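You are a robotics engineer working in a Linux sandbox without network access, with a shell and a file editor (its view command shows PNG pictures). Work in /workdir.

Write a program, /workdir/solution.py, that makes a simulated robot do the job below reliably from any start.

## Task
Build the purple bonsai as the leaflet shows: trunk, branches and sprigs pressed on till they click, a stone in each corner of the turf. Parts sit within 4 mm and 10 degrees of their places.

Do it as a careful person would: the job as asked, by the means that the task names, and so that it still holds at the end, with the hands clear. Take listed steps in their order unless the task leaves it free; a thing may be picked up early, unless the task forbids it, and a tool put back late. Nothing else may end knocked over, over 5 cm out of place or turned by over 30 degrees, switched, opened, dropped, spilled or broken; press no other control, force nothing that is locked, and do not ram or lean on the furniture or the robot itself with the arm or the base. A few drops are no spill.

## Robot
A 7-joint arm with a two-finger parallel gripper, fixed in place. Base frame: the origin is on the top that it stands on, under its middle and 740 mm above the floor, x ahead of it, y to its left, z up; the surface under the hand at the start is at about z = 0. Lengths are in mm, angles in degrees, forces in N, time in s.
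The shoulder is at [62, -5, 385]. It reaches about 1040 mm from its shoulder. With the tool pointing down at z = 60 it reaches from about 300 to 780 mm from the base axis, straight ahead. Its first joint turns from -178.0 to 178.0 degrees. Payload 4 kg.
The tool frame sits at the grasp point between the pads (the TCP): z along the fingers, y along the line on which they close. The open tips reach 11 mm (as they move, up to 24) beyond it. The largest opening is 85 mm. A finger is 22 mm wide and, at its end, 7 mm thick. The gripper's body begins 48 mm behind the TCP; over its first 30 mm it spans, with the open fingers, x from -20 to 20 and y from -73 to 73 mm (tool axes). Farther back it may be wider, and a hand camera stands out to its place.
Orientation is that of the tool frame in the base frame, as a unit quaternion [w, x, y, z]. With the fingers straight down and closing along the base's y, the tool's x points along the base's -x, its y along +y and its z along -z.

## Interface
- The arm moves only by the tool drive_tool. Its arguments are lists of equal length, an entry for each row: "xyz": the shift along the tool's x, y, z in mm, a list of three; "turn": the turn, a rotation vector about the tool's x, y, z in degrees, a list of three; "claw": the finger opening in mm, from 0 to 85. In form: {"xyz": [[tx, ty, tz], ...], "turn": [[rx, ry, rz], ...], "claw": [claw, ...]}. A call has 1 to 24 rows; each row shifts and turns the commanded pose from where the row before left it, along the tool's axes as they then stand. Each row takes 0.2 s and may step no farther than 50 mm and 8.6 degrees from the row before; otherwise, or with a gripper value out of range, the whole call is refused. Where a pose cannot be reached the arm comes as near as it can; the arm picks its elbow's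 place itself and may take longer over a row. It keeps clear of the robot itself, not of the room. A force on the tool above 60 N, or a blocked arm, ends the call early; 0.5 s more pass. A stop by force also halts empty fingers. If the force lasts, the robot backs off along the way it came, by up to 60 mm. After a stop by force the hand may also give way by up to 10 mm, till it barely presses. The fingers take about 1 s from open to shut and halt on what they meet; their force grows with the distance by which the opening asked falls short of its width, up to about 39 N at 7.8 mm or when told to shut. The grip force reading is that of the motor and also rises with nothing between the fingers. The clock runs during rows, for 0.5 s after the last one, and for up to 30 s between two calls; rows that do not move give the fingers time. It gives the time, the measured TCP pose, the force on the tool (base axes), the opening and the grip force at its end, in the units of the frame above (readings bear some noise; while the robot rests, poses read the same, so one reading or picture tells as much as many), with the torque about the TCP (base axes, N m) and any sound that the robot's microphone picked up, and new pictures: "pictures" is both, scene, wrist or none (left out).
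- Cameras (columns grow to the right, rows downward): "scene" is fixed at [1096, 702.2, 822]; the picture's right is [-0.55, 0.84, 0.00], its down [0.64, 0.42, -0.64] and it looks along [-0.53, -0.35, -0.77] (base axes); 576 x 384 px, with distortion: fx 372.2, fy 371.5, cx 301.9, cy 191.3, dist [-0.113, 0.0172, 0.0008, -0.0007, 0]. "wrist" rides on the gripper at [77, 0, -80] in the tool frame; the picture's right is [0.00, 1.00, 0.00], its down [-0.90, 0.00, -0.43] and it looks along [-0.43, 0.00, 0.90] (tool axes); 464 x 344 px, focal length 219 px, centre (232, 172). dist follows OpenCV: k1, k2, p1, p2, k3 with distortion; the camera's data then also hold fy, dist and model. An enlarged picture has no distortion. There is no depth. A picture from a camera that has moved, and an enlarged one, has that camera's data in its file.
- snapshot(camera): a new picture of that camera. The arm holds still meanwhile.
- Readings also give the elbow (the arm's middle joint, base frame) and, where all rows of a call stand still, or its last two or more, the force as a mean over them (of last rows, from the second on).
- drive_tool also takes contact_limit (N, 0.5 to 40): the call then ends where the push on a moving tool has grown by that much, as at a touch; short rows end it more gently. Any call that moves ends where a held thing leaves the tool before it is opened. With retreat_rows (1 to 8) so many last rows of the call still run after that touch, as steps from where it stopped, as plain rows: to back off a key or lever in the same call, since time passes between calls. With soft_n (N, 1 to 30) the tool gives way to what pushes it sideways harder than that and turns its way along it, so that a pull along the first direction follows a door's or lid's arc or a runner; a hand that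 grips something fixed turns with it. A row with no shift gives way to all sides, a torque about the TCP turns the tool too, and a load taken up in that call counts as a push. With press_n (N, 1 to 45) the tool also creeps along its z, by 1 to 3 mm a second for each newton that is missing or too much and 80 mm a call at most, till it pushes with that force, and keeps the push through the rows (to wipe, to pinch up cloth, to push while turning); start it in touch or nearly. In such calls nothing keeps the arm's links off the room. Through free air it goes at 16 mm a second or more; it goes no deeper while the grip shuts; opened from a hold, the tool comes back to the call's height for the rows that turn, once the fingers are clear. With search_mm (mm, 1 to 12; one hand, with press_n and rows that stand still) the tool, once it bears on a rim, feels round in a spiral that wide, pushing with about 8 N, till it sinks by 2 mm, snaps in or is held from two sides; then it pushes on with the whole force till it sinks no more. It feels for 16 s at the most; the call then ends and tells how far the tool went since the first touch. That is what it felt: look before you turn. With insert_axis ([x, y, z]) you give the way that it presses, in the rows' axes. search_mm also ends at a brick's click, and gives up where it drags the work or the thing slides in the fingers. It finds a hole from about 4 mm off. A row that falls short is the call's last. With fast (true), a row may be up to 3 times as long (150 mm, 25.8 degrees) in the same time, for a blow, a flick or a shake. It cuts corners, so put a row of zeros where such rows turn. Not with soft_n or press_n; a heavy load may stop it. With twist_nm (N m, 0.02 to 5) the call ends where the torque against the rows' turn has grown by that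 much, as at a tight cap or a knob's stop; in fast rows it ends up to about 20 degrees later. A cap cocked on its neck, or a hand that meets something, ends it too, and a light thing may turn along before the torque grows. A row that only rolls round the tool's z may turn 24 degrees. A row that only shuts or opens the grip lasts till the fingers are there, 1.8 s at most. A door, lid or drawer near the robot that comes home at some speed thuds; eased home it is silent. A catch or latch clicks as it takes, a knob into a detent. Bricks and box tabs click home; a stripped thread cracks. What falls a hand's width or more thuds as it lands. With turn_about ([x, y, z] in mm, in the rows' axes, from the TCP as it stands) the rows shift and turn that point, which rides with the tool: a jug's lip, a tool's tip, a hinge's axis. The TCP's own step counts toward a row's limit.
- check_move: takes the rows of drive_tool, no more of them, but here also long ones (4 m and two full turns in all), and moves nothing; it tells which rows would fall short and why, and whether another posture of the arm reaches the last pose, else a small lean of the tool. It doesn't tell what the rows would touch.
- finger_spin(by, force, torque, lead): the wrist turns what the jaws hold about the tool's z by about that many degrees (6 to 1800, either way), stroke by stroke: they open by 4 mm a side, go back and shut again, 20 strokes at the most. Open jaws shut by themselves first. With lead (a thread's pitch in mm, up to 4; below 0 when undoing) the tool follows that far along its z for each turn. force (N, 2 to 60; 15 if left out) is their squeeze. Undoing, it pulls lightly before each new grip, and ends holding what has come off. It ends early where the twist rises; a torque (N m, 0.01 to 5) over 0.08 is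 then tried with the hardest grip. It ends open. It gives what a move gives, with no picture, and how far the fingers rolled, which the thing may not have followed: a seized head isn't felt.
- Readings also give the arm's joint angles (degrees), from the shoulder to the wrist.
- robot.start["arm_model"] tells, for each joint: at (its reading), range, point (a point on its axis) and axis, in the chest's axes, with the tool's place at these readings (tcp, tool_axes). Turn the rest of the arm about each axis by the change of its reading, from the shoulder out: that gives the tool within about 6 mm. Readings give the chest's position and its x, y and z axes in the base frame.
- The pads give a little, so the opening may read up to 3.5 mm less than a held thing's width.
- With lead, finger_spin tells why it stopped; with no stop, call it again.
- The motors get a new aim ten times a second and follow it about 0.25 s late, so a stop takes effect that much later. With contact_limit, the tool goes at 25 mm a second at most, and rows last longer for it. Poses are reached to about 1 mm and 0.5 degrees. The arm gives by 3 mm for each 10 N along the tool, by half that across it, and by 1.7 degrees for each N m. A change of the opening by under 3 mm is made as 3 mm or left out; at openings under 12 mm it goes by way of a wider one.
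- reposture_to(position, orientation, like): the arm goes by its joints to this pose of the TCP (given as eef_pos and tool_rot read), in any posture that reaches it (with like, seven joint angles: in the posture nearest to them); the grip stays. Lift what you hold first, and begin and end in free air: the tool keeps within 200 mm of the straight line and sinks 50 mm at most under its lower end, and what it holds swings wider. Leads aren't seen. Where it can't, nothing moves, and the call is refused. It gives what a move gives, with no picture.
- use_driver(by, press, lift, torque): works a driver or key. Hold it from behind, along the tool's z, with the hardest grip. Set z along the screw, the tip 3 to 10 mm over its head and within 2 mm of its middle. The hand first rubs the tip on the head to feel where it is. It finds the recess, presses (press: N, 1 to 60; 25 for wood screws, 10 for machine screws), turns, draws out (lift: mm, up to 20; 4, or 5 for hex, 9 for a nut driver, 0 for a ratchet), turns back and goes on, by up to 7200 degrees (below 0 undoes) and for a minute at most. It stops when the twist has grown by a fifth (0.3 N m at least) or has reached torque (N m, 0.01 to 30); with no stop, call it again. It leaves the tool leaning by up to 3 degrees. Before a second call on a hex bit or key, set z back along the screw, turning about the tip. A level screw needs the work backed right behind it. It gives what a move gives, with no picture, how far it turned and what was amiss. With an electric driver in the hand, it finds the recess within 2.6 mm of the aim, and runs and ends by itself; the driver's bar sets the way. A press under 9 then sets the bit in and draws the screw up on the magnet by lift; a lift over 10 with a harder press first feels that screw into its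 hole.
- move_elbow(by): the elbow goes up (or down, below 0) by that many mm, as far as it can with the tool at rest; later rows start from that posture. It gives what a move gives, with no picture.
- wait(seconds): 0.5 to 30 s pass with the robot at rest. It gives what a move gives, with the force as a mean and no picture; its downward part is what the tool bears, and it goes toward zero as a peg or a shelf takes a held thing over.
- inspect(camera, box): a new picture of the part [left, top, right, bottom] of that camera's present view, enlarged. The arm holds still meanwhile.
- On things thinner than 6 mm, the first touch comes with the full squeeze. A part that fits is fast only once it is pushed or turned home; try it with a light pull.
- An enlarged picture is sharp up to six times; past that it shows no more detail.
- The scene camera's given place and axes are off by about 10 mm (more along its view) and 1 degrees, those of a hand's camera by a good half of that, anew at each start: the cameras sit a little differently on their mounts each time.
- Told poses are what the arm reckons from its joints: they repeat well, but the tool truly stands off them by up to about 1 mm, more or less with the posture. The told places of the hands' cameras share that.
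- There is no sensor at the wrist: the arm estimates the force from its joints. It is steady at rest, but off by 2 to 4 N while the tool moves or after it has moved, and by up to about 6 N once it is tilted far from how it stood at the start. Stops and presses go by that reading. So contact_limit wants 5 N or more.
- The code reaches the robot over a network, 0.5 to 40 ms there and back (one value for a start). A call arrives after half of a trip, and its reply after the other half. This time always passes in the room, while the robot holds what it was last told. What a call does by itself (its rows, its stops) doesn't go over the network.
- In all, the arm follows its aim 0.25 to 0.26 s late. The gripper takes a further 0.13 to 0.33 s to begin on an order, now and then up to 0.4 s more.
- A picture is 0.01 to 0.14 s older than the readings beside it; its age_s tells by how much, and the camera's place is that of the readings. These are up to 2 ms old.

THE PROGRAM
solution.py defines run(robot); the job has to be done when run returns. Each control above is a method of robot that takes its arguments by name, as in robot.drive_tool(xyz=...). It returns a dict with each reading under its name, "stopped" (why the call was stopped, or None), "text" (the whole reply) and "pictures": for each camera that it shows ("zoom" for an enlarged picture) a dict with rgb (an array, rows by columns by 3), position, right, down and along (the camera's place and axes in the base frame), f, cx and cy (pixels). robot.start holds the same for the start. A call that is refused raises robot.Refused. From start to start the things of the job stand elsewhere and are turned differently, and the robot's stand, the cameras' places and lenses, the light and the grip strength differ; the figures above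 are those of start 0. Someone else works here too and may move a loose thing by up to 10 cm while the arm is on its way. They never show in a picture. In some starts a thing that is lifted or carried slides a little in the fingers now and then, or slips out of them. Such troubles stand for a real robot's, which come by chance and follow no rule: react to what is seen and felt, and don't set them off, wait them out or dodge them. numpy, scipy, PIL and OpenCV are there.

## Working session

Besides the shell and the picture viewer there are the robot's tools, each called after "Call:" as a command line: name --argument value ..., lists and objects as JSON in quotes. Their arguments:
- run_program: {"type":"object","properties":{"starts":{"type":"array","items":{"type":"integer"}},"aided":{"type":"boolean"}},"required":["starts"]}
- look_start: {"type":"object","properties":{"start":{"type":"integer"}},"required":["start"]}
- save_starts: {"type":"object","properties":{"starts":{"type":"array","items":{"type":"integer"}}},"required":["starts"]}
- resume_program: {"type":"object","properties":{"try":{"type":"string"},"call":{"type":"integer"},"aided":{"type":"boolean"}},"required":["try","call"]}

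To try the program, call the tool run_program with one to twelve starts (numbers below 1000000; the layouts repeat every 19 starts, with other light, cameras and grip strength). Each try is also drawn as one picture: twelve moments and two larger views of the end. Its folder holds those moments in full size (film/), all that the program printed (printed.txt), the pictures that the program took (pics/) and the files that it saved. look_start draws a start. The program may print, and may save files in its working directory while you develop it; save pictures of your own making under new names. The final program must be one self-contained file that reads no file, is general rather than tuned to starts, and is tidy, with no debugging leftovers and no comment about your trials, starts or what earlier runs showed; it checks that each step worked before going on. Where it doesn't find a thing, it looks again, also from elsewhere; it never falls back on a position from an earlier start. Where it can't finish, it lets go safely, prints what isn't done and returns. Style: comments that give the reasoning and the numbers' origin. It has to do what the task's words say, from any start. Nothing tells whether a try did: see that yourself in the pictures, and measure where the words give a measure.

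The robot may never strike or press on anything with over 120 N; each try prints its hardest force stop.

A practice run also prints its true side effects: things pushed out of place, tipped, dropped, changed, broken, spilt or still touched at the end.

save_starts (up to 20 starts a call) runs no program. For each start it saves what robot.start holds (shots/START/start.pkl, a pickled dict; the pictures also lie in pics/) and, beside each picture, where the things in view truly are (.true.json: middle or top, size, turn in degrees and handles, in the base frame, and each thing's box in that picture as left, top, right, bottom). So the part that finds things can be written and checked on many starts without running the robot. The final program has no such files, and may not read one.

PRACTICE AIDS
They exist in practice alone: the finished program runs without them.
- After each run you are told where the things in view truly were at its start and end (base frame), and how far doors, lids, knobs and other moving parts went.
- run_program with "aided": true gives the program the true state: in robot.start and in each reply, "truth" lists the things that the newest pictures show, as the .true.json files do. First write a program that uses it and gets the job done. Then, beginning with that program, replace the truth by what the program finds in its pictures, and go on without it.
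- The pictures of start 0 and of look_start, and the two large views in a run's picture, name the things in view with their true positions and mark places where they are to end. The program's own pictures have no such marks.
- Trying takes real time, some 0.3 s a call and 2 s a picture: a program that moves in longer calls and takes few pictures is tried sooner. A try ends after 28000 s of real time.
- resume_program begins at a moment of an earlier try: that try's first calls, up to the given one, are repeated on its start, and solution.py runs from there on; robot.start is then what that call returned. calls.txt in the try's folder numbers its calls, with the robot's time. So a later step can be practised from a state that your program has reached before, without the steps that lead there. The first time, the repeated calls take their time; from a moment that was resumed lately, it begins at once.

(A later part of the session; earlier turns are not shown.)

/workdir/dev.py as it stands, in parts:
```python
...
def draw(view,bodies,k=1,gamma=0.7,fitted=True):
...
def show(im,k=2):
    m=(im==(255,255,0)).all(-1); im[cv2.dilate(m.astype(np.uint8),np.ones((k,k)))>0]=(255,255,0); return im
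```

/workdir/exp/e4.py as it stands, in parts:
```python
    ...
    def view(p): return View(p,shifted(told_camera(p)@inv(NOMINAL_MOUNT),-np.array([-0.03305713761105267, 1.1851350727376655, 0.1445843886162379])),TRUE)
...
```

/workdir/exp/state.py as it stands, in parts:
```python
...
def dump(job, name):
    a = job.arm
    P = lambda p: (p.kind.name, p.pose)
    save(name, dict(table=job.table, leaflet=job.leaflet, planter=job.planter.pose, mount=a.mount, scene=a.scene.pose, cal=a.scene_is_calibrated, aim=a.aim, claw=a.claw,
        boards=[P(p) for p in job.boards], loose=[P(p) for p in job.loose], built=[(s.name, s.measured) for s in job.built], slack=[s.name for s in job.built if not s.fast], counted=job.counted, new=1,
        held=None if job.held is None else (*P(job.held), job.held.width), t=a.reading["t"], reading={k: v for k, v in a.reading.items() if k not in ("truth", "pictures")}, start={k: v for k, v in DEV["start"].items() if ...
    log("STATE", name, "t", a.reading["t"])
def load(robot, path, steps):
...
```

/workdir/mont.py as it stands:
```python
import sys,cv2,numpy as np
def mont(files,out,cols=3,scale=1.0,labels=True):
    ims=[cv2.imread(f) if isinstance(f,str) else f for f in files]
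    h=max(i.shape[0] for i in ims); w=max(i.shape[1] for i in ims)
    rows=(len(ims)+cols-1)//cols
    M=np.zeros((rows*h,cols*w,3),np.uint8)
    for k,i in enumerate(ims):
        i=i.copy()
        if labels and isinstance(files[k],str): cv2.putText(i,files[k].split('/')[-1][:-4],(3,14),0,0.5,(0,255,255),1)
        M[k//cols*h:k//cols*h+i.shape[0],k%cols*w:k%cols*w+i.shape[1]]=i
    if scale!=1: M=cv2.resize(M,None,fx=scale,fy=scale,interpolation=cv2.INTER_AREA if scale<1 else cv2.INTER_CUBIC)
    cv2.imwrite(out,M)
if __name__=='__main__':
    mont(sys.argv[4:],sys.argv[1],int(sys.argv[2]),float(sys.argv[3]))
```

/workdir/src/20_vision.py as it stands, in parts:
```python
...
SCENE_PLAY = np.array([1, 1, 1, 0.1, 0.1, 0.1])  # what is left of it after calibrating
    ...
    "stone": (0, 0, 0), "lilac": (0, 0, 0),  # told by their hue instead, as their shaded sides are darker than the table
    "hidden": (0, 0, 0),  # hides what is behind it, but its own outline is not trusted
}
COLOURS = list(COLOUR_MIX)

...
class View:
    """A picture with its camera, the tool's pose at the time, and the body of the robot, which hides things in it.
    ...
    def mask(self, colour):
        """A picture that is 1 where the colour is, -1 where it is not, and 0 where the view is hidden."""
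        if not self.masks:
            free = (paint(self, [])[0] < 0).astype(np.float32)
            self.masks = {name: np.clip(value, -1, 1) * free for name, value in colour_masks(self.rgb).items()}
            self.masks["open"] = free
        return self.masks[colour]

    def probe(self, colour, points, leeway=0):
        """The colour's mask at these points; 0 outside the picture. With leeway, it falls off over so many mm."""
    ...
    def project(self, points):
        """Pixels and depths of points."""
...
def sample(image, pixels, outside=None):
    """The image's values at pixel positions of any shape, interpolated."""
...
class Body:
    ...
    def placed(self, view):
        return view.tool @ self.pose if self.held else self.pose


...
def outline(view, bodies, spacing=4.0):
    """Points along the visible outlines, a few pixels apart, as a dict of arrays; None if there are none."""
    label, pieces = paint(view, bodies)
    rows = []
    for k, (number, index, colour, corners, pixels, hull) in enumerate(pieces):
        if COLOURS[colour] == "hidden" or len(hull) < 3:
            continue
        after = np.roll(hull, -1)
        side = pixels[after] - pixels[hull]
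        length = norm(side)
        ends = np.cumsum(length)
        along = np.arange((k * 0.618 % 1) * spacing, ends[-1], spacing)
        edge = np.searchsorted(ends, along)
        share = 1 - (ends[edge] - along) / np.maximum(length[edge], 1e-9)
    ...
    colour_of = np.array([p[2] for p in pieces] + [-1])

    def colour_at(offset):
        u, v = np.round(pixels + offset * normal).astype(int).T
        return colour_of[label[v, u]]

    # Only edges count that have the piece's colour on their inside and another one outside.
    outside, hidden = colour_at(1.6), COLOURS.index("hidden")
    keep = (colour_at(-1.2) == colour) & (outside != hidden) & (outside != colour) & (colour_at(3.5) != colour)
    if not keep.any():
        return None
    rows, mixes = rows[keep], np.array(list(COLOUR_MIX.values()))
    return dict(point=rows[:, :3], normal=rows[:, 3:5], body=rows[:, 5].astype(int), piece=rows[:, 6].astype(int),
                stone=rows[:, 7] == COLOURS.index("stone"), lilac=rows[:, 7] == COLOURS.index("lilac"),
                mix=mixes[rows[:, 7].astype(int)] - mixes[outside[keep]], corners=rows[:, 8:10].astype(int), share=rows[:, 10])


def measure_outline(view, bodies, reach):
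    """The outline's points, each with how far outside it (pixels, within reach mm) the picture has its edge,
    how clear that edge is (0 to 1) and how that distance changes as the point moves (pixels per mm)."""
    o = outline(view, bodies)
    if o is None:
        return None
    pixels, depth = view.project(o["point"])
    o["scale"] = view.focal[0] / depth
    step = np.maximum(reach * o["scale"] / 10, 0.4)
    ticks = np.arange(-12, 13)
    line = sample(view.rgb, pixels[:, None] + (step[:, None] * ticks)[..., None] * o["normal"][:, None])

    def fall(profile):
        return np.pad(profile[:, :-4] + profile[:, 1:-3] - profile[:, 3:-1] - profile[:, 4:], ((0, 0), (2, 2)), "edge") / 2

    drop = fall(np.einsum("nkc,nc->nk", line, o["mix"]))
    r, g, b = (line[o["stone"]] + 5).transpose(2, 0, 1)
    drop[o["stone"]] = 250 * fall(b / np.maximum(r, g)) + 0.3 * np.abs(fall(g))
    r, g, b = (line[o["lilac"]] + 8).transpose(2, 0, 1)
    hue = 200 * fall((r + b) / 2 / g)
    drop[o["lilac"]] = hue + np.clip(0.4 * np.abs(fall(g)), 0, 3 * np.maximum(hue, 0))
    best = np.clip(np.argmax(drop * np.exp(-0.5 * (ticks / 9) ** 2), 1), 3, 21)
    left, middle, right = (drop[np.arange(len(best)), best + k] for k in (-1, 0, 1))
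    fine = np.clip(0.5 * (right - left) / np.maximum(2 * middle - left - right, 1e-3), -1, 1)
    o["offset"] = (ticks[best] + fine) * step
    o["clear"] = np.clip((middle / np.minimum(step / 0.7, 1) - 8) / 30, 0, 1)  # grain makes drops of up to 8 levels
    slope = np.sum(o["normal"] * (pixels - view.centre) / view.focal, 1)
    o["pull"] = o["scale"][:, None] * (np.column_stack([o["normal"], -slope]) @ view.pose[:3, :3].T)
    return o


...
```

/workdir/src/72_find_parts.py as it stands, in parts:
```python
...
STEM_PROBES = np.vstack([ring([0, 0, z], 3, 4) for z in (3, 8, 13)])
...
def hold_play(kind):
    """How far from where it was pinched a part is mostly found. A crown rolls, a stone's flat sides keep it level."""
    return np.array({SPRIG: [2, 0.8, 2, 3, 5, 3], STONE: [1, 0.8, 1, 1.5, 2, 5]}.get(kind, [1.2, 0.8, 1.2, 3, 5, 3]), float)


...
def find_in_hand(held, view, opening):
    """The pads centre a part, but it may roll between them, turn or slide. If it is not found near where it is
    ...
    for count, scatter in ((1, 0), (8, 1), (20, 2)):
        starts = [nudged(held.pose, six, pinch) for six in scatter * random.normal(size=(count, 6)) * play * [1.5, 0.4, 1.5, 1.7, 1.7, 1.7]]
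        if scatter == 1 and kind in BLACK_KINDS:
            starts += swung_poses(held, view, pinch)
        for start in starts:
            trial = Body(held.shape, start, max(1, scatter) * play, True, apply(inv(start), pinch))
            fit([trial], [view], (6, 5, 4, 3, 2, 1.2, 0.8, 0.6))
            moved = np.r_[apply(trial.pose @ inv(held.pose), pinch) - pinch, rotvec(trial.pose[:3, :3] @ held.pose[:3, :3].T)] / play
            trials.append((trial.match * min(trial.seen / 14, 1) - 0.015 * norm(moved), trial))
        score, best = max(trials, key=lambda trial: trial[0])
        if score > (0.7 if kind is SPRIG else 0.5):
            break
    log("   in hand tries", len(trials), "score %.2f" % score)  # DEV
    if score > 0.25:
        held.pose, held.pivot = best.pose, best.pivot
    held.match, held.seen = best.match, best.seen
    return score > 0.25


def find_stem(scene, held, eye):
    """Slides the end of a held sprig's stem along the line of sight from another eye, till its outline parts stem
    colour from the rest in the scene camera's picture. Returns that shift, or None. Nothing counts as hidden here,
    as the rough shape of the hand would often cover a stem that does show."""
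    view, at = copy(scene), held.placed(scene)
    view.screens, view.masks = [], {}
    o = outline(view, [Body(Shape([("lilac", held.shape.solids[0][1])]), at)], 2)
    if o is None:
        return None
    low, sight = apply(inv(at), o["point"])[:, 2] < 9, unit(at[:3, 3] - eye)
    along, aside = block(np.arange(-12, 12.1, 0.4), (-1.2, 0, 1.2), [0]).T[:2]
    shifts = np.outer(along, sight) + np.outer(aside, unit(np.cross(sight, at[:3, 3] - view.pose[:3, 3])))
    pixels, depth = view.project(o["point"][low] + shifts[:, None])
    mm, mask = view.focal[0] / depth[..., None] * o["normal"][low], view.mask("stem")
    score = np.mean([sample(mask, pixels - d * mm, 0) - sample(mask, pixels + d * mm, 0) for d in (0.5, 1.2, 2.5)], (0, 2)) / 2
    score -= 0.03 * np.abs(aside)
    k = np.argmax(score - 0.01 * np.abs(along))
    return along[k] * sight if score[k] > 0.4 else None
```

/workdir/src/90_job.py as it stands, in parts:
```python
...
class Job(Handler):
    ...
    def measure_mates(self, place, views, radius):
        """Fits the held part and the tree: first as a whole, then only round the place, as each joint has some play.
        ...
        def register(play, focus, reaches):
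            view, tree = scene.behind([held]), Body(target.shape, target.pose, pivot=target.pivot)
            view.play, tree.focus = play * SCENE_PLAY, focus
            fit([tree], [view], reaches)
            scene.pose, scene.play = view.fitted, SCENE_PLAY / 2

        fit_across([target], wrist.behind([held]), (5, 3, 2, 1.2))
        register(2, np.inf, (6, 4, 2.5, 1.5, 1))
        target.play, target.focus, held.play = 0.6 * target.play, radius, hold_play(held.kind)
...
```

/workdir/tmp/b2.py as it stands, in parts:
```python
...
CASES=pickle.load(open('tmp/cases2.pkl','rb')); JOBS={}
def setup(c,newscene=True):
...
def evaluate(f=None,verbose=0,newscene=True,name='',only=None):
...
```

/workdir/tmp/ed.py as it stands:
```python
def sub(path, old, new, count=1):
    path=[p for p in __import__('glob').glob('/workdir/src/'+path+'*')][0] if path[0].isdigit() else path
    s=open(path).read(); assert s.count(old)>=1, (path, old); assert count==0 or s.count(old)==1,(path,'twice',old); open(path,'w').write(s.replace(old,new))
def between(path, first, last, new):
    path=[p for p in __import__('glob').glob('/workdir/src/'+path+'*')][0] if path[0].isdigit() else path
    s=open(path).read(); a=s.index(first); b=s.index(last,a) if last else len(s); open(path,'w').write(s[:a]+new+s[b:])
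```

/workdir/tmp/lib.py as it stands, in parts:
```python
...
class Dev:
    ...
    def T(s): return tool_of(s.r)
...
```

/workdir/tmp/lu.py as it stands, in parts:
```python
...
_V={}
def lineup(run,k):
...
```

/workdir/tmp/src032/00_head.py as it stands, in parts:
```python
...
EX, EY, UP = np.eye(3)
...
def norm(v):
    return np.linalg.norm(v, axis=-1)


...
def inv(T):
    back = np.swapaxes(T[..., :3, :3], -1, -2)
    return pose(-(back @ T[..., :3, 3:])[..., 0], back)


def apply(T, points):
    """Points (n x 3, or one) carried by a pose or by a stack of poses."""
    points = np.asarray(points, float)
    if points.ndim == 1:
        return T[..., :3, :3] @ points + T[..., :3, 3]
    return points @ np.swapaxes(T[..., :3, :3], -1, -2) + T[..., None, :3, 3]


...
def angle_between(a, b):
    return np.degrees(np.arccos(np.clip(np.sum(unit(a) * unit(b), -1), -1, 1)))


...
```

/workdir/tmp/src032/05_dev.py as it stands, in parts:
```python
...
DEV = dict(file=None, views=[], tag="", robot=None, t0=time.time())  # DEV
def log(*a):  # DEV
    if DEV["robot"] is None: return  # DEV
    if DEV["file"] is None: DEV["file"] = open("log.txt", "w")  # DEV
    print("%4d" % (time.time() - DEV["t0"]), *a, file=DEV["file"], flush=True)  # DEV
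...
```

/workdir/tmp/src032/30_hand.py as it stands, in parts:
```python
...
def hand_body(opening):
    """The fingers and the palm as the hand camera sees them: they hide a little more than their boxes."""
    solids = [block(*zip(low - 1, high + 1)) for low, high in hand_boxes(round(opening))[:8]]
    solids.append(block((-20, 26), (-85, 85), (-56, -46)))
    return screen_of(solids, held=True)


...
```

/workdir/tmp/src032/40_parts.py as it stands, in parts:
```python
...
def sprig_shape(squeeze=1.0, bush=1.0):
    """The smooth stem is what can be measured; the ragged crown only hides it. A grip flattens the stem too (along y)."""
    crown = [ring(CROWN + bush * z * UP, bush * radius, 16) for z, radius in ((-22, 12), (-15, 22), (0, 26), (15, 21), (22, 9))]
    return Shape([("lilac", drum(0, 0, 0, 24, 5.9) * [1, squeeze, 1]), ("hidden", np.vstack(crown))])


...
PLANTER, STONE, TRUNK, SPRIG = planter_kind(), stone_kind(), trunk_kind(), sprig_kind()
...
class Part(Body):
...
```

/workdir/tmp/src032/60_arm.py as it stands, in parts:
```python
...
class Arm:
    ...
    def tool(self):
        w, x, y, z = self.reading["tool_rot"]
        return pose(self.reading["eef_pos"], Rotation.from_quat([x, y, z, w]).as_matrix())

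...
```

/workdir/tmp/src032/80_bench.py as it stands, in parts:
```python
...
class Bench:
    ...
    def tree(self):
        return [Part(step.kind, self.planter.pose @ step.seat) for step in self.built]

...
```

```bash
cd /workdir && cat > tmp/e1.py <<'EOF'
from ed import *
sub('20','''    hue = 200 * fall((r + b) / 2 / g)
    drop[o["lilac"]] = hue + np.clip(0.4 * np.abs(fall(g)), 0, 3 * np.maximum(hue, 0))
''','''    hue = 200 * fall((r + b) / 2 / g)
    drop[o["lilac"]] = hue + np.clip(0.4 * np.abs(fall(g)), 0, 3 * np.maximum(hue, 0))
    V = DEV.get("V", {})
    if V and o["lilac"].any():
        hue = np.abs(hue)
        mm = (o["scale"][:, None] * o["normal"])[o["lilac"], None]
        inner, outer = (np.mean([sample(view.mask("stem"), spots[o["lilac"]] + s * d * mm, 0) for d in V["d"]], 0) for s in (-1, 1))
        drop[o["lilac"]] = (hue + np.clip(0.4 * np.abs(fall(g)), 0, 3 * hue)) * np.clip((inner - V["o"] * outer + V["b"]) * V["k"], 0, 1)
''')
sub('20','''    line = sample(view.rgb, pixels[:, None] + (step[:, None] * ticks)[..., None] * o["normal"][:, None])
''','''    spots = pixels[:, None] + (step[:, None] * ticks)[..., None] * o["normal"][:, None]
    line = sample(view.rgb, spots)
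''')
sub('20','''    keep = (colour_at(-1.2) == colour) & (outside != hidden) & (outside != colour) & (colour_at(3.5) != colour)
''','''    if DEV.get("V", {}).get("over"):
        def label_at(offset):
            u, v = np.round(pixels + offset * normal).astype(int).T
            return label[v, u]
        crown = np.array([p[2] == hidden and len(p[3]) == 80 for p in pieces] + [False])
        outside[(colour == COLOURS.index("lilac")) & crown[label_at(1.6)] & (label_at(1.6) < label_at(-1.2))] = -1
    keep = (colour_at(-1.2) == colour) & (outside != hidden) & (outside != colour) & (colour_at(3.5) != colour)
''')
EOF
cd tmp && python e1.py && cd .. && cat > tmp/b8.py <<'EOF'
import sys; sys.path.insert(0,'tmp')
from b2 import *
for V in eval(sys.argv[1]):
    DEV['V']=V; evaluate(name=str(V),verbose=float(sys.argv[2]) if sys.argv[2:] else 0)
EOF
python tmp/b8.py "[dict(d=(1,2),o=1,b=0,k=1),dict(d=(1,2),o=1,b=0,k=1,over=1),dict(d=(1,2),o=0,b=0.5,k=1,over=1)]" &
python tmp/b8.py "[dict(d=(1.5,3),o=1,b=0,k=1,over=1),dict(d=(1.5,3),o=0.5,b=0.3,k=1,over=1),dict(d=(0.7,),o=1,b=0,k=.7,over=1)]"; wait
```

```text
{'d': (1.5, 3), 'o': 1, 'b': 0, 'k': 1, 'over': 1} rms [1.65 1.13 1.51] med 0.86 >1.5/3/6: 19 9 3 of 81 scene ok 74 27s
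{'d': (1.5, 3), 'o': 0.5, 'b': 0.3, 'k': 1, 'over': 1} rms [1.63 1.13 1.5 ] med 0.78 >1.5/3/6: 20 9 3 of 81 scene ok 74 28s
{'d': (0.7,), 'o': 1, 'b': 0, 'k': 0.7, 'over': 1} rms [1.59 1.14 1.56] med 0.85 >1.5/3/6: 18 9 3 of 81 scene ok 74 28s
{'d': (1, 2), 'o': 1, 'b': 0, 'k': 1} rms [1.61 1.16 1.53] med 0.82 >1.5/3/6: 19 9 3 of 81 scene ok 74 28s
{'d': (1, 2), 'o': 1, 'b': 0, 'k': 1, 'over': 1} rms [1.61 1.13 1.52] med 0.79 >1.5/3/6: 18 9 3 of 81 scene ok 74 28s
{'d': (1, 2), 'o': 0, 'b': 0.5, 'k': 1, 'over': 1} rms [1.63 1.14 1.53] med 0.73 >1.5/3/6: 21 9 3 of 81 scene ok 74 29s
```

```bash
cd /workdir && cat src/05_dev.py | cut -c1-260; cat tmp/lu.py | cut -c1-260; ls runs/03*/lineup*.pkl | wc -l
```

```text
import pickle, time, sys, traceback  # DEV
np.set_printoptions(precision=1, suppress=True, linewidth=200)  # DEV
DEV = dict(file=None, views=[], tag="", robot=None, t0=time.time())  # DEV
def log(*a):  # DEV
    if DEV["robot"] is None: return  # DEV
    if DEV["file"] is None: DEV["file"] = open("log.txt", "w")  # DEV
    print("%4d" % (time.time() - DEV["t0"]), *a, file=DEV["file"], flush=True)  # DEV
def brief(r):  # DEV
    known = ("t:", "eef_pos", "tool_rot", "ft_force", "mean force", "moment", "grip", "joint angles", "elbow", "chest")  # DEV
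    extra = " | ".join(l for l in r["text"].splitlines() if not l.startswith(known))  # DEV
    return "t%.0f %s F%s w%.1f %s" % (r["t"], r["eef_pos"], r["ft_force"], r["grip_width"], extra[:330])  # DEV
def keep(view, picture, arm):  # DEV
    view.number = len(DEV["views"]) + 1  # DEV
    DEV["views"].append(dict({k: v for k, v in picture.items() if k != "rgb"}, tool=None if view.fixed else view.tool, pose=view.pose, opening=arm.opening, q=arm.joints, arm_tool=arm.tool, tag=DEV["tag"], sum=int(picture["rgb"].sum())))  # DEV
    log("picture", view.number, DEV["tag"], "f%d" % picture["f"])  # DEV
def save(name, thing):  # DEV
    pickle.dump(thing, open(name + ".pkl", "wb"))  # DEV
def note_truth(part, tool=np.eye(4)):  # DEV
    things = DEV.get("truth") or []  # DEV
    things = things["things"] if isinstance(things, dict) else things  # DEV
    T = tool @ part.pose  # DEV
    centre = {"sprig": (0, 0, 30), "stone": (0, 0, 10), "trunk": (1, 17, 89), "long branch": (48, -1, 37), "short branch": (39.5, 0, 36), "forked branch": (34, 0, 37)}[part.kind.name]  # DEV
    mine = apply(T, centre)  # DEV
    near = [t for t in things if part.kind.name in t["name"]]  # DEV
    if near: t = min(near, key=lambda t: norm(t["centre"] - mine)); log("   truth", t["centre"], t["yaw"], t["tilt"], "err", mine - t["centre"], "az %.0f tilt %.0f" % (azimuth_of(T[:3, 0]), angle_between(T[:3, 2], UP)))  # DEV
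from dev import *
_V={}
def lineup(run,k):
    R=glob.glob(f'/workdir/runs/{run}*')[0]
    if run not in _V: _V[run]=resumed(run)
    V=_V[run]; L=pickle.load(open(f'{R}/lineup{k}.pkl','rb'))
    job,steps=loadjob(run,'bench')
    job.planter.pose=L['planter']; job.built=[]
    for name,seat in L['built']:
        s=[s for s in steps if s.name==name][0]; s.measured=seat; job.built.append(s)
    step=[s for s in steps if s.name==L['step']][0]
    h=Part(step.kind,L['held'],hold_play(step.kind)); h.held=True; h.pivot=L['pivot']
    if step.kind is SPRIG: h.shape=sprig_shape(min(L['opening']/40,1))
    job.held=h
    views=[copy(V[k]),copy(V[k+1])]
    return job,step,L,views
if __name__=='__main__':
    ims=[]
    for k in map(int,sys.argv[2:]):
        job,step,L,views=lineup(sys.argv[1],k)
        t=job.measure_mates(L['place'],views,30)
        print(k,L['opening'],job.held.pose[:3,3]-L['held'][:3,3],job.held.seen_in,t.seen_in, 'los',unit(apply(views[0].tool,job.held.pose[:3,3])-views[0].pose[:3,3]),unit(apply(views[0].tool,job.held.pose[:3,3])-views[1].pose[:3,3]))
        row=[]
        for v in views:
            im=show(draw(v,[job.held,t]))
            if v.fixed:
                u=v.project(apply(L['planter']@L['place'],[0,0,19]))[0].astype(int); im=cv2.resize(np.pad(im,((200,200),(200,200),(0,0)))[u[1]+200-86:u[1]+200+86,u[0]+200-116:u[0]+200+116],(464,344),interpolation=cv2.INTER_CUBIC)
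            row.append(im)
        ims.append(np.hstack(row))
    cv2.imwrite('tmp/a.png',np.vstack(ims))
234
```

```bash
cd /workdir && sed -i 's/t=job.measure_mates(L/t,_=job.measure_mates(L/' tmp/lu.py && cat > tmp/h1.py <<'EOF'
# in-hand benchmark on line-up wrist views, against the truth
import sys; sys.path.insert(0,'tmp')
from lu import *
import lu,re
if not os.path.exists('tmp/hand.pkl'):
    C=[]
    for R in sorted(glob.glob('runs/03[0-9]_*')):
        run=os.path.basename(R)
        for f in sorted(glob.glob(R+'/lineup*.pkl')):
            k=int(re.findall(r'lineup(\d+)',f)[0]); L=pickle.load(open(f,'rb'))
            if 'sprig' not in L['step'] or not L.get('truth'): continue
            job,step,L,views=lineup(run,k); v=views[0]
            th=L['truth']; th=th['things'] if isinstance(th,dict) else th
            mine=apply(v.tool@L['held'],[0,0,30]); near=[t for t in th if 'sprig' in t['name'] and norm(t['centre']-mine)<22]
            if near: C.append(dict(run=run,k=k,L=L,true=min(near,key=lambda t:norm(t['centre']-mine)),meta=dict(v.meta,rgb=v.rgb.astype(np.uint8))))
        lu._V.clear()
    pickle.dump(C,open('tmp/hand.pkl','wb'))
C=pickle.load(open('tmp/hand.pkl','rb'))
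def one(c,start=None):
    L=c['L']; m=c['meta']; w=View(m,hand_body(m['opening']),m['tool'],inv(m['tool'])@m['pose'])
    h=Part(SPRIG,L['held'].copy() if start is None else start,hold_play(SPRIG)); h.held=True
    ok=find_in_hand(h,w,L['opening']); return h,w,ok
if __name__=='__main__':
  for V in eval(sys.argv[1]):
    DEV['V']=V; E=[]; t0=time.time()
    for c in C:
        h,w,ok=one(c); T=w.tool@h.pose; e=apply(T,[0,0,30])-c['true']['centre']; dt=angle_between(T[:3,2],UP)-c['true']['tilt']
        E.append([*e,dt,ok,h.match])
        if not ok or norm(e)>3.5 or abs(dt)>5: print('  ',c['run'][1:3]+'/'+c['run'][9:],c['k'],ok,e,'dtilt %.0f'%dt,'true tilt',c['true']['tilt'],'match %.2f'%h.match,h.seen,'w%.0f'%c['L']['opening'])
    E=np.array(E); print(V,len(E),'rms',np.sqrt((E[E[:,4]>0,:4]**2).mean(0)).round(2),'match',np.percentile(E[:,5],(10,50)).round(2)*10,'%.0fs'%(time.time()-t0))
EOF
python tmp/h1.py "[{},dict(d=(1,2),o=1,b=0,k=1,over=1)]"
```

```text
   30/0 134 True [-3.16  4.71  0.82] dtilt -1 true tilt 1 match 1.00 65 w31
   30/0 137 True [-2.09  2.46  1.63] dtilt -1 true tilt 2 match 1.00 71 w42
   30/0 153 True [ 3.64 -2.78 -0.27] dtilt -7 true tilt 8 match 0.95 74 w44
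   30/0 191 True [ 0.94 -2.54  3.12] dtilt 0 true tilt 2 match 0.86 63 w32
   30/1 152 True [ 0.32  0.53 -5.99] dtilt 14 true tilt 2 match 0.80 69 w31
   30/1 155 True [-2.86  0.32  2.95] dtilt 6 true tilt 5 match 0.76 76 w42
   30/1 158 True [ 3.88 -2.06 -2.82] dtilt -1 true tilt 5 match 0.91 79 w41
   30/1 169 True [-3.75 -1.4   5.05] dtilt 12 true tilt 2 match 0.69 75 w33
   32/28 146 True [ 0.9   4.97 -7.6 ] dtilt -127 true tilt 131 match 0.75 61 w36
   32/28 149 True [ 8.1   0.7  -7.42] dtilt -105 true tilt 130 match 0.74 50 w36
   32/28 154 True [0.37 7.19 2.27] dtilt -104 true tilt 125 match 0.94 35 w36
   32/29 160 True [ 4.33 -3.01 -3.56] dtilt -9 true tilt 15 match 0.93 73 w33
   32/35 231 True [ 0.92  2.85 -2.46] dtilt -1 true tilt 3 match 1.00 74 w33
   32/35 269 True [ 0.29 -1.64 -3.3 ] dtilt 1 true tilt 1 match 0.85 53 w33
   32/35 281 True [-10.85   5.3   -3.99] dtilt 3 true tilt 8 match 0.80 59 w33
{} 70 rms [ 2.15  1.8   2.18 23.51] match [8.  9.8] 3s
   30/0 134 True [-2.74  3.85  0.8 ] dtilt 0 true tilt 1 match 0.91 93 w31
   30/0 148 True [ 3.51 -2.01  0.84] dtilt -1 true tilt 9 match 0.79 109 w44
   30/0 153 True [ 3.08 -2.76  0.23] dtilt -1 true tilt 8 match 0.83 106 w44
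   30/5 182 True [-0.69  3.07 -1.64] dtilt 2 true tilt 2 match 0.88 96 w32
   32/28 146 True [ -6.51   6.64 -13.22] dtilt -121 true tilt 131 match 0.38 84 w36
   32/28 149 True [ 6.48  3.25 -0.34] dtilt -122 true tilt 130 match 0.47 68 w36
   32/28 154 True [ 5.75  4.86 -6.76] dtilt -118 true tilt 125 match 0.58 53 w36
   32/29 160 True [ 3.39 -2.47 -3.05] dtilt -10 true tilt 15 match 0.96 104 w33
   32/35 231 True [ 0.92  3.24 -2.53] dtilt -1 true tilt 3 match 0.90 98 w33
   32/35 281 True [-3.94  1.03 -2.44] dtilt -3 true tilt 8 match 0.80 98 w33
   32/36 138 True [ 3.25 -0.63 -1.34] dtilt 1 true tilt 1 match 0.89 97 w32
{'d': (1, 2), 'o': 1, 'b': 0, 'k': 1, 'over': 1} 70 rms [ 1.9   1.78  2.25 25.01] match [7.3 8.6] 4s
```

```bash
cd /workdir && cat > tmp/h2.py <<'EOF'
import sys; sys.path.insert(0,'tmp')
from h1 import *
DEV['V']=dict(d=(1,2),o=1,b=0,k=1,over=1)
ims=[]
for a in sys.argv[1:]:
    r,k=a.split('/'); c=[c for c in C if c['run'][9:]==r and c['k']==int(k)][0]
    h,w,ok=one(c); m=(w.mask('stem')*127+128).astype(np.uint8)
    ims.append(np.vstack([show(draw(w,[h])),cv2.cvtColor(m,cv2.COLOR_GRAY2BGR)]))
cv2.imwrite('tmp/a.png',cv2.resize(np.hstack(ims),None,fx=.75,fy=.75,interpolation=cv2.INTER_AREA))
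EOF
python tmp/h2.py 28/146 28/154 29/160 35/281
```

```text
(no output)
```

View /workdir/tmp/a.png

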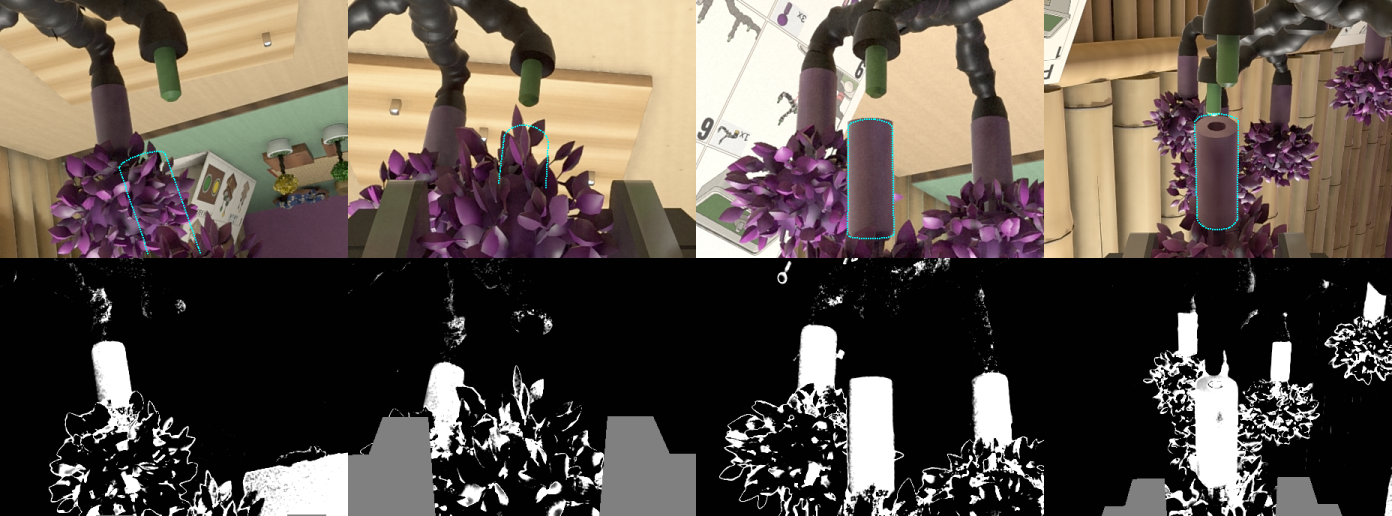

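```bash
cd /workdir && cat > tmp/h3.py <<'EOF'
import sys; sys.path.insert(0,'tmp')
from h1 import *
from b2 import CASES
DEV['V']=dict(d=(1,2),o=1,b=0,k=1,over=1)
out=[]
for c in C+[dict(c,meta=c['meta'][0]) for c in CASES if not any(d['run']==c['run'] and d['k']==c['k'] for d in C)]:
    h,w,ok=one(c); out.append((round(float(w.probe('stem',apply(w.tool@h.pose,STEM_PROBES)).mean()),2),round(h.match,2),h.seen,c['run'][9:]+'/%d'%c['k']))
print(len(out)); print(*sorted(out)[:14],sep='\n')
EOF
python tmp/h3.py
```

```text
92
(-0.68, np.float64(0.38), 84, '28/146')
(-0.5, np.float64(0.58), 53, '28/154')
(-0.33, np.float64(0.47), 68, '28/149')
(0.47, np.float64(0.94), 50, '5/174')
(0.54, np.float64(0.65), 105, '1/244')
(0.6, np.float64(0.88), 99, '31/182')
(0.68, np.float64(0.81), 98, '5/154')
(0.72, np.float64(0.81), 99, '36/182')
(0.73, np.float64(0.58), 105, '5/128')
(0.76, np.float64(0.93), 97, '5/120')
(0.78, np.float64(0.73), 104, '0/203')
(0.78, np.float64(1.0), 56, '2/199')
(0.79, np.float64(0.98), 57, '2/182')
(0.85, np.float64(0.81), 96, '1/204')
```

```bash
cd /workdir && cat > tmp/e1.py <<'EOF'
from ed import *
between('20','''    hue = 200 * fall((r + b) / 2 / g)
''','''    best = np.clip(np.argmax(drop''','''    hue = 200 * np.abs(fall((r + b) / 2 / g))
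    drop[o["lilac"]] = hue + np.minimum(0.4 * np.abs(fall(g)), 3 * hue)
    if o["lilac"].any():  # leaves have edges of hue all over, but only a stem has its own colour on the inside
        drop[o["lilac"]] *= np.clip(stem_step(view, spots[o["lilac"]], (o["scale"][:, None] * o["normal"])[o["lilac"], None]), 0, 1)
''')
sub('20','''def measure_outline(view, bodies, reach):''','''def stem_step(view, pixels, outward):
    """From -2 to 2, how well these pixels part stem colour from the rest; outward is 1 mm across the edge."""
    return np.mean([sample(view.mask("stem"), pixels - d * outward, 0) - sample(view.mask("stem"), pixels + d * outward, 0)
                    for d in (0.5, 1.2, 2.5)], 0)


def measure_outline(view, bodies, reach):''')
between('20','''    if DEV.get("V", {}).get("over"):''','''    if not keep.any():''','''    keep = (colour_at(-1.2) == colour) & (outside != hidden) & (outside != colour) & (colour_at(3.5) != colour)
    keep &= (outside != COLOURS.index("leaves")) | (colour == COLOURS.index("lilac"))
''')
sub('20','''if COLOURS[colour] == "hidden" or len(hull) < 3:''','''if COLOURS[colour] in ("hidden", "leaves") or len(hull) < 3:''')
sub('20','''but its own outline is not trusted
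''','''but its own outline is not trusted
    "leaves": (0, 0, 0),  # the same, but a stem in front of them is still made out
''')
sub('40','''("hidden", np.vstack(crown))''','''("leaves", np.vstack(crown))''')
sub('72','''    mm, mask = view.focal[0] / depth[..., None] * o["normal"][low], view.mask("stem")
    score = np.mean([sample(mask, pixels - d * mm, 0) - sample(mask, pixels + d * mm, 0) for d in (0.5, 1.2, 2.5)], (0, 2)) / 2
    score -= 0.03 * np.abs(aside)
''','''    score = stem_step(view, pixels, view.focal[0] / depth[..., None] * o["normal"][low]).mean(1) / 2 - 0.03 * np.abs(aside)
''')
sub('72','''            trials.append((trial.match * min(trial.seen / 14, 1) - 0.015 * norm(moved), trial))
''','''            filled = view.probe("stem", apply(trial.placed(view), STEM_PROBES)).mean() if kind is SPRIG else 1  # or it lies on leaves
            trials.append((trial.match * min(trial.seen / 14, 1) - 0.015 * norm(moved) - 2 * max(0.3 - filled, 0), trial))
''')
sub('72','if score > (0.7 if kind is SPRIG else 0.5):','if score > (0.65 if kind is SPRIG else 0.5):')
EOF
cd tmp && python e1.py && cd .. && sed -n 1,25p dev.py | cut -c1-220; python tmp/b2.py 2.5; python tmp/h1.py "[{}]"
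```

```text
# offline helpers
import sys,os,glob,pickle,json,time
src=''.join(open(f).read() for f in sorted(glob.glob('/workdir/src/*.py')))
exec(compile(src,'src','exec'),globals())
from mont import mont
np.set_printoptions(precision=2,suppress=True,linewidth=170)
def logview(p,mount=None,bias=0):
    if p['cam']=='scene': return View(p,Body(Shape([]),np.eye(4)))
    tool=shifted(told_camera(p)@inv(NOMINAL_MOUNT),-np.asarray(bias))
    return View(p,hand_body(p['grip']),tool,NOMINAL_MOUNT if mount is None else mount)
def draw(view,bodies,k=1,gamma=0.7,fitted=True):
    keep=view.pose,view.tool
    if fitted and hasattr(view,'fitted'):
        if not view.fixed: view.tool=view.fitted@inv(view.pose)@view.tool
        view.pose=view.fitted
    im=(255*(view.rgb[...,::-1]/255)**gamma).astype(np.uint8)
    im=cv2.resize(im,None,fx=k,fy=k,interpolation=cv2.INTER_CUBIC)
    o=outline(view,bodies,3)
    if o is not None:
        for u in view.project(o['point'])[0]:
            u=(u+.5)*k-.5; im[int(round(u[1])),int(round(u[0]))]=(255,255,0)
            if k>1: im[int(round(u[1])),int(round(u[0]))-1]=(255,255,0)
    view.pose,view.tool=keep
    return im
def six(M,N=None): 
   30/1 152 ? [-0.2 -3.2 -1.1] [80 10] [71  0] losz -0.16 ang 99 w31 dh 0.0 [ 3.4  0.7 -1. ]
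   30/1 169 ? [-1.9 -3.2 -1.3] [87 10] [70  0] losz -0.17 ang 98 w33 dh 0.0 [ 3.3  0.6 -1.1]
   30/2 182  [-2.1 -3.1  4. ] [56 10] [7 0] losz -0.64 ang 39 w44 dh 0.0 [-1.8  0.2 -0.7]
   30/2 199  [-0.7 -2.9  3.1] [55 10] [5 0] losz -0.64 ang 39 w44 dh 0.0 [-1.3 -1.4 -1.4]
   32/28 229  [ 4.3 -0.4 -1.4] [87  0] [58  0] losz -0.27 ang 97 w33 dh 0.0 [ 0.7  1.4 -0.6]
   32/35 231  [ 2.3 -6.7 -2.5] [88 10] [20  0] losz -0.22 ang 99 w33 dh 0.0 [ 3.4  6.5 -1.9]
   32/35 245  [ 8.5 -0.2 -2. ] [77 10] [63  0] losz -0.18 ang 98 w33 dh 0.0 [0.  1.  1.1]
   32/35 259  [ 6.4 -0.4 -1.5] [87 10] [94  0] losz -0.40 ang 68 w44 dh 0.0 [3.1 1.8 0. ]
   32/35 269 ? [-4.4 -1.9 -2.3] [83 10] [30  0] losz 0.39 ang 131 w33 dh 0.0 [ 4.9 -1.6  1. ]
src rms [1.64 1.14 1.52] med 0.84 >1.5/3/6: 19 9 3 of 81 scene ok 74 25s
   30/0 134 True [-3.02  4.33  0.76] dtilt 0 true tilt 1 match 0.91 93 w31
   30/0 148 True [ 3.29 -1.94  0.89] dtilt -1 true tilt 9 match 0.79 109 w44
   30/0 153 True [ 3.12 -2.83  0.22] dtilt -2 true tilt 8 match 0.80 106 w44
   32/28 146 False [ -2.35   8.12 -19.15] dtilt -131 true tilt 131 match 0.35 74 w36
   32/28 149 False [ -2.7    5.42 -10.87] dtilt -130 true tilt 130 match 0.45 69 w36
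   32/28 154 False [ 3.6   4.33 -6.28] dtilt -125 true tilt 125 match 0.40 98 w36
   32/29 160 True [ 3.59 -2.61 -3.16] dtilt -10 true tilt 15 match 0.96 104 w33
   32/35 124 True [ 1.82  1.42 -2.83] dtilt -0 true tilt 1 match 0.76 98 w32
   32/35 231 True [ 0.92  3.5  -2.59] dtilt -1 true tilt 3 match 0.90 98 w33
{} 70 rms [1.33 1.47 1.43 1.84] match [7.4 8.7] 3s
```

```bash
cd /workdir && cat > tmp/b9.py <<'EOF'
import sys; sys.path.insert(0,'tmp')
from b2 import *
cols=[]
for a in sys.argv[1:]:
    r,k=a.split('/'); c=[c for c in CASES if c['run'][9:]==r and c['k']==int(k)][0]
    job,step,L,views=setup(c); t0=job.planter.pose; t,d=job.measure_mates(L['place'],views,30); h=job.held
    w,s=views; col=[show(draw(w,[h,t]))]
    s.screens=[]; im=show(draw(s,[h,t],fitted=False)); u=s.project(apply(L['planter']@L['place'],[0,0,19]))[0].astype(int)
    col.append(cv2.resize(np.pad(im,((200,200),(200,200),(0,0)))[u[1]+200-86:u[1]+200+86,u[0]+200-116:u[0]+200+116],(464,344),interpolation=cv2.INTER_CUBIC))
    cols.append(np.vstack(col))
cv2.imwrite('tmp/a.png',cv2.resize(np.hstack(cols),None,fx=.8,fy=.8,interpolation=cv2.INTER_AREA))
EOF
python tmp/b9.py 35/231 35/245 35/259 2/182
```

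```text
(no output)
```

View /workdir/tmp/a.png

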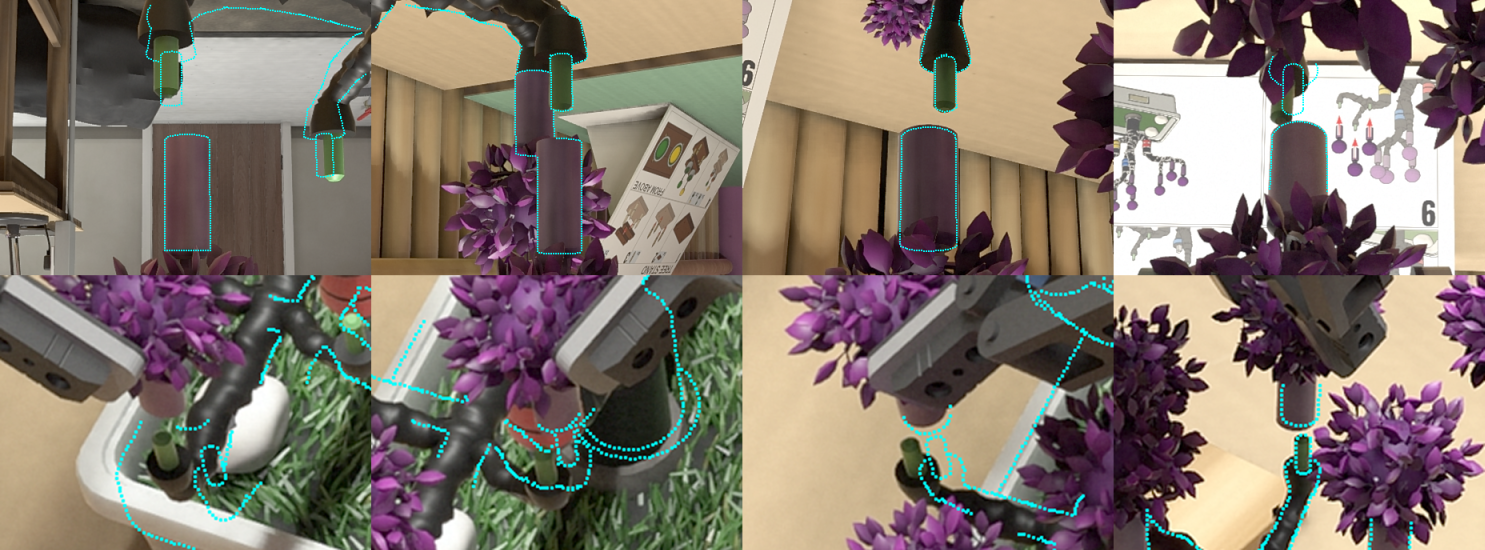

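```bash
cd /workdir && cat > tmp/e1.py <<'EOF'
from ed import *
sub('90','''            scene.pose, scene.play = view.fitted, SCENE_PLAY / 2
''','''            scene.pose, scene.play = view.fitted, SCENE_PLAY / 2
            log("   registered %.2f" % tree.match, tree.seen); DEV.setdefault("reg", []).append((tree.match, tree.seen))  # DEV
            return tree.match
''')
EOF
cd tmp && python e1.py && cd .. && cat > tmp/b10.py <<'EOF'
import sys; sys.path.insert(0,'tmp')
from b2 import *
E,S=evaluate(); R=np.array(DEV['reg']).reshape(-1,4)
for i in np.argsort(R[:,0])[:12]: print(CASES[i]['run'][9:],CASES[i]['k'],R[i],E[i],S[i,0])
print()
for i in np.argsort(R[:,2])[:12]: print(CASES[i]['run'][9:],CASES[i]['k'],R[i],E[i],S[i,0])
print(np.percentile(R,(10,50),axis=0))
ok=(S[:,0]>5)&(R[:,0]>0.4)&(R[:,2]>0.4); print(ok.sum(),np.sqrt((E[ok]**2).mean(0)),np.sqrt((E[~ok]**2).mean(0)),E[ok].mean(0))
EOF
python tmp/b10.py
```

```text
 rms [1.64 1.14 1.52] med 0.84 >1.5/3/6: 19 9 3 of 81 scene ok 74 24s
35 269 [  0.1  433.     0.08  83.  ] [-4.41 -1.88 -2.29] 10.0
35 245 [  0.16 378.     0.26  78.  ] [ 8.54 -0.19 -2.02] 10.0
35 259 [  0.17 339.     0.13  82.  ] [ 6.4  -0.37 -1.53] 10.0
35 231 [  0.19 344.     0.22  50.  ] [ 2.34 -6.7  -2.54] 10.0
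2 152 [ 0.39 46.    0.    0.  ] [0.03 0.13 0.1 ] 0.0
0 203 [  0.49 451.     0.53  83.  ] [ 0.38 -0.26 -1.02] 10.0
31 182 [  0.5  463.     0.61  51.  ] [ 1.19 -0.86 -1.74] 10.0
28 205 [  0.51 761.     0.39  57.  ] [-0.86 -0.   -0.17] 10.0
28 258 [  0.52 539.     0.86   7.  ] [ 2.38  0.28 -2.03] 0.0
28 197 [  0.53 720.     0.65  78.  ] [1.1  0.22 1.94] 10.0
28 217 [   0.54 1011.      0.86   35.  ] [-1.1   0.39 -0.79] 10.0
35 148 [  0.54 586.     0.71  95.  ] [-0.75 -0.81 -0.5 ] 10.0

2 144 [  0.64 507.     0.     0.  ] [ 0.66  0.05 -0.09] 0.0
2 152 [ 0.39 46.    0.    0.  ] [0.03 0.13 0.1 ] 0.0
2 160 [  0.7 108.    0.    0. ] [0.33 0.25 3.05] 0.0
2 136 [0.78 9.   0.   0.  ] [ 1.55 -0.04  0.01] 0.0
35 269 [  0.1  433.     0.08  83.  ] [-4.41 -1.88 -2.29] 10.0
1 244 [  0.65 473.     0.12   8.  ] [ 1.36  0.94 -0.3 ] 10.0
35 259 [  0.17 339.     0.13  82.  ] [ 6.4  -0.37 -1.53] 10.0
35 231 [  0.19 344.     0.22  50.  ] [ 2.34 -6.7  -2.54] 10.0
35 245 [  0.16 378.     0.26  78.  ] [ 8.54 -0.19 -2.02] 10.0
28 205 [  0.51 761.     0.39  57.  ] [-0.86 -0.   -0.17] 10.0
2 126 [  0.59 502.     0.51  55.  ] [-0.55  0.99  4.58] 10.0
0 203 [  0.49 451.     0.53  83.  ] [ 0.38 -0.26 -1.02] 10.0
[[  0.52 344.     0.26  23.  ]
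 [  0.64 507.     0.69  66.  ]]
68 [0.84 0.9  1.5 ] [3.62 1.96 1.61] [ 0.15 -0.34  0.3 ]
```

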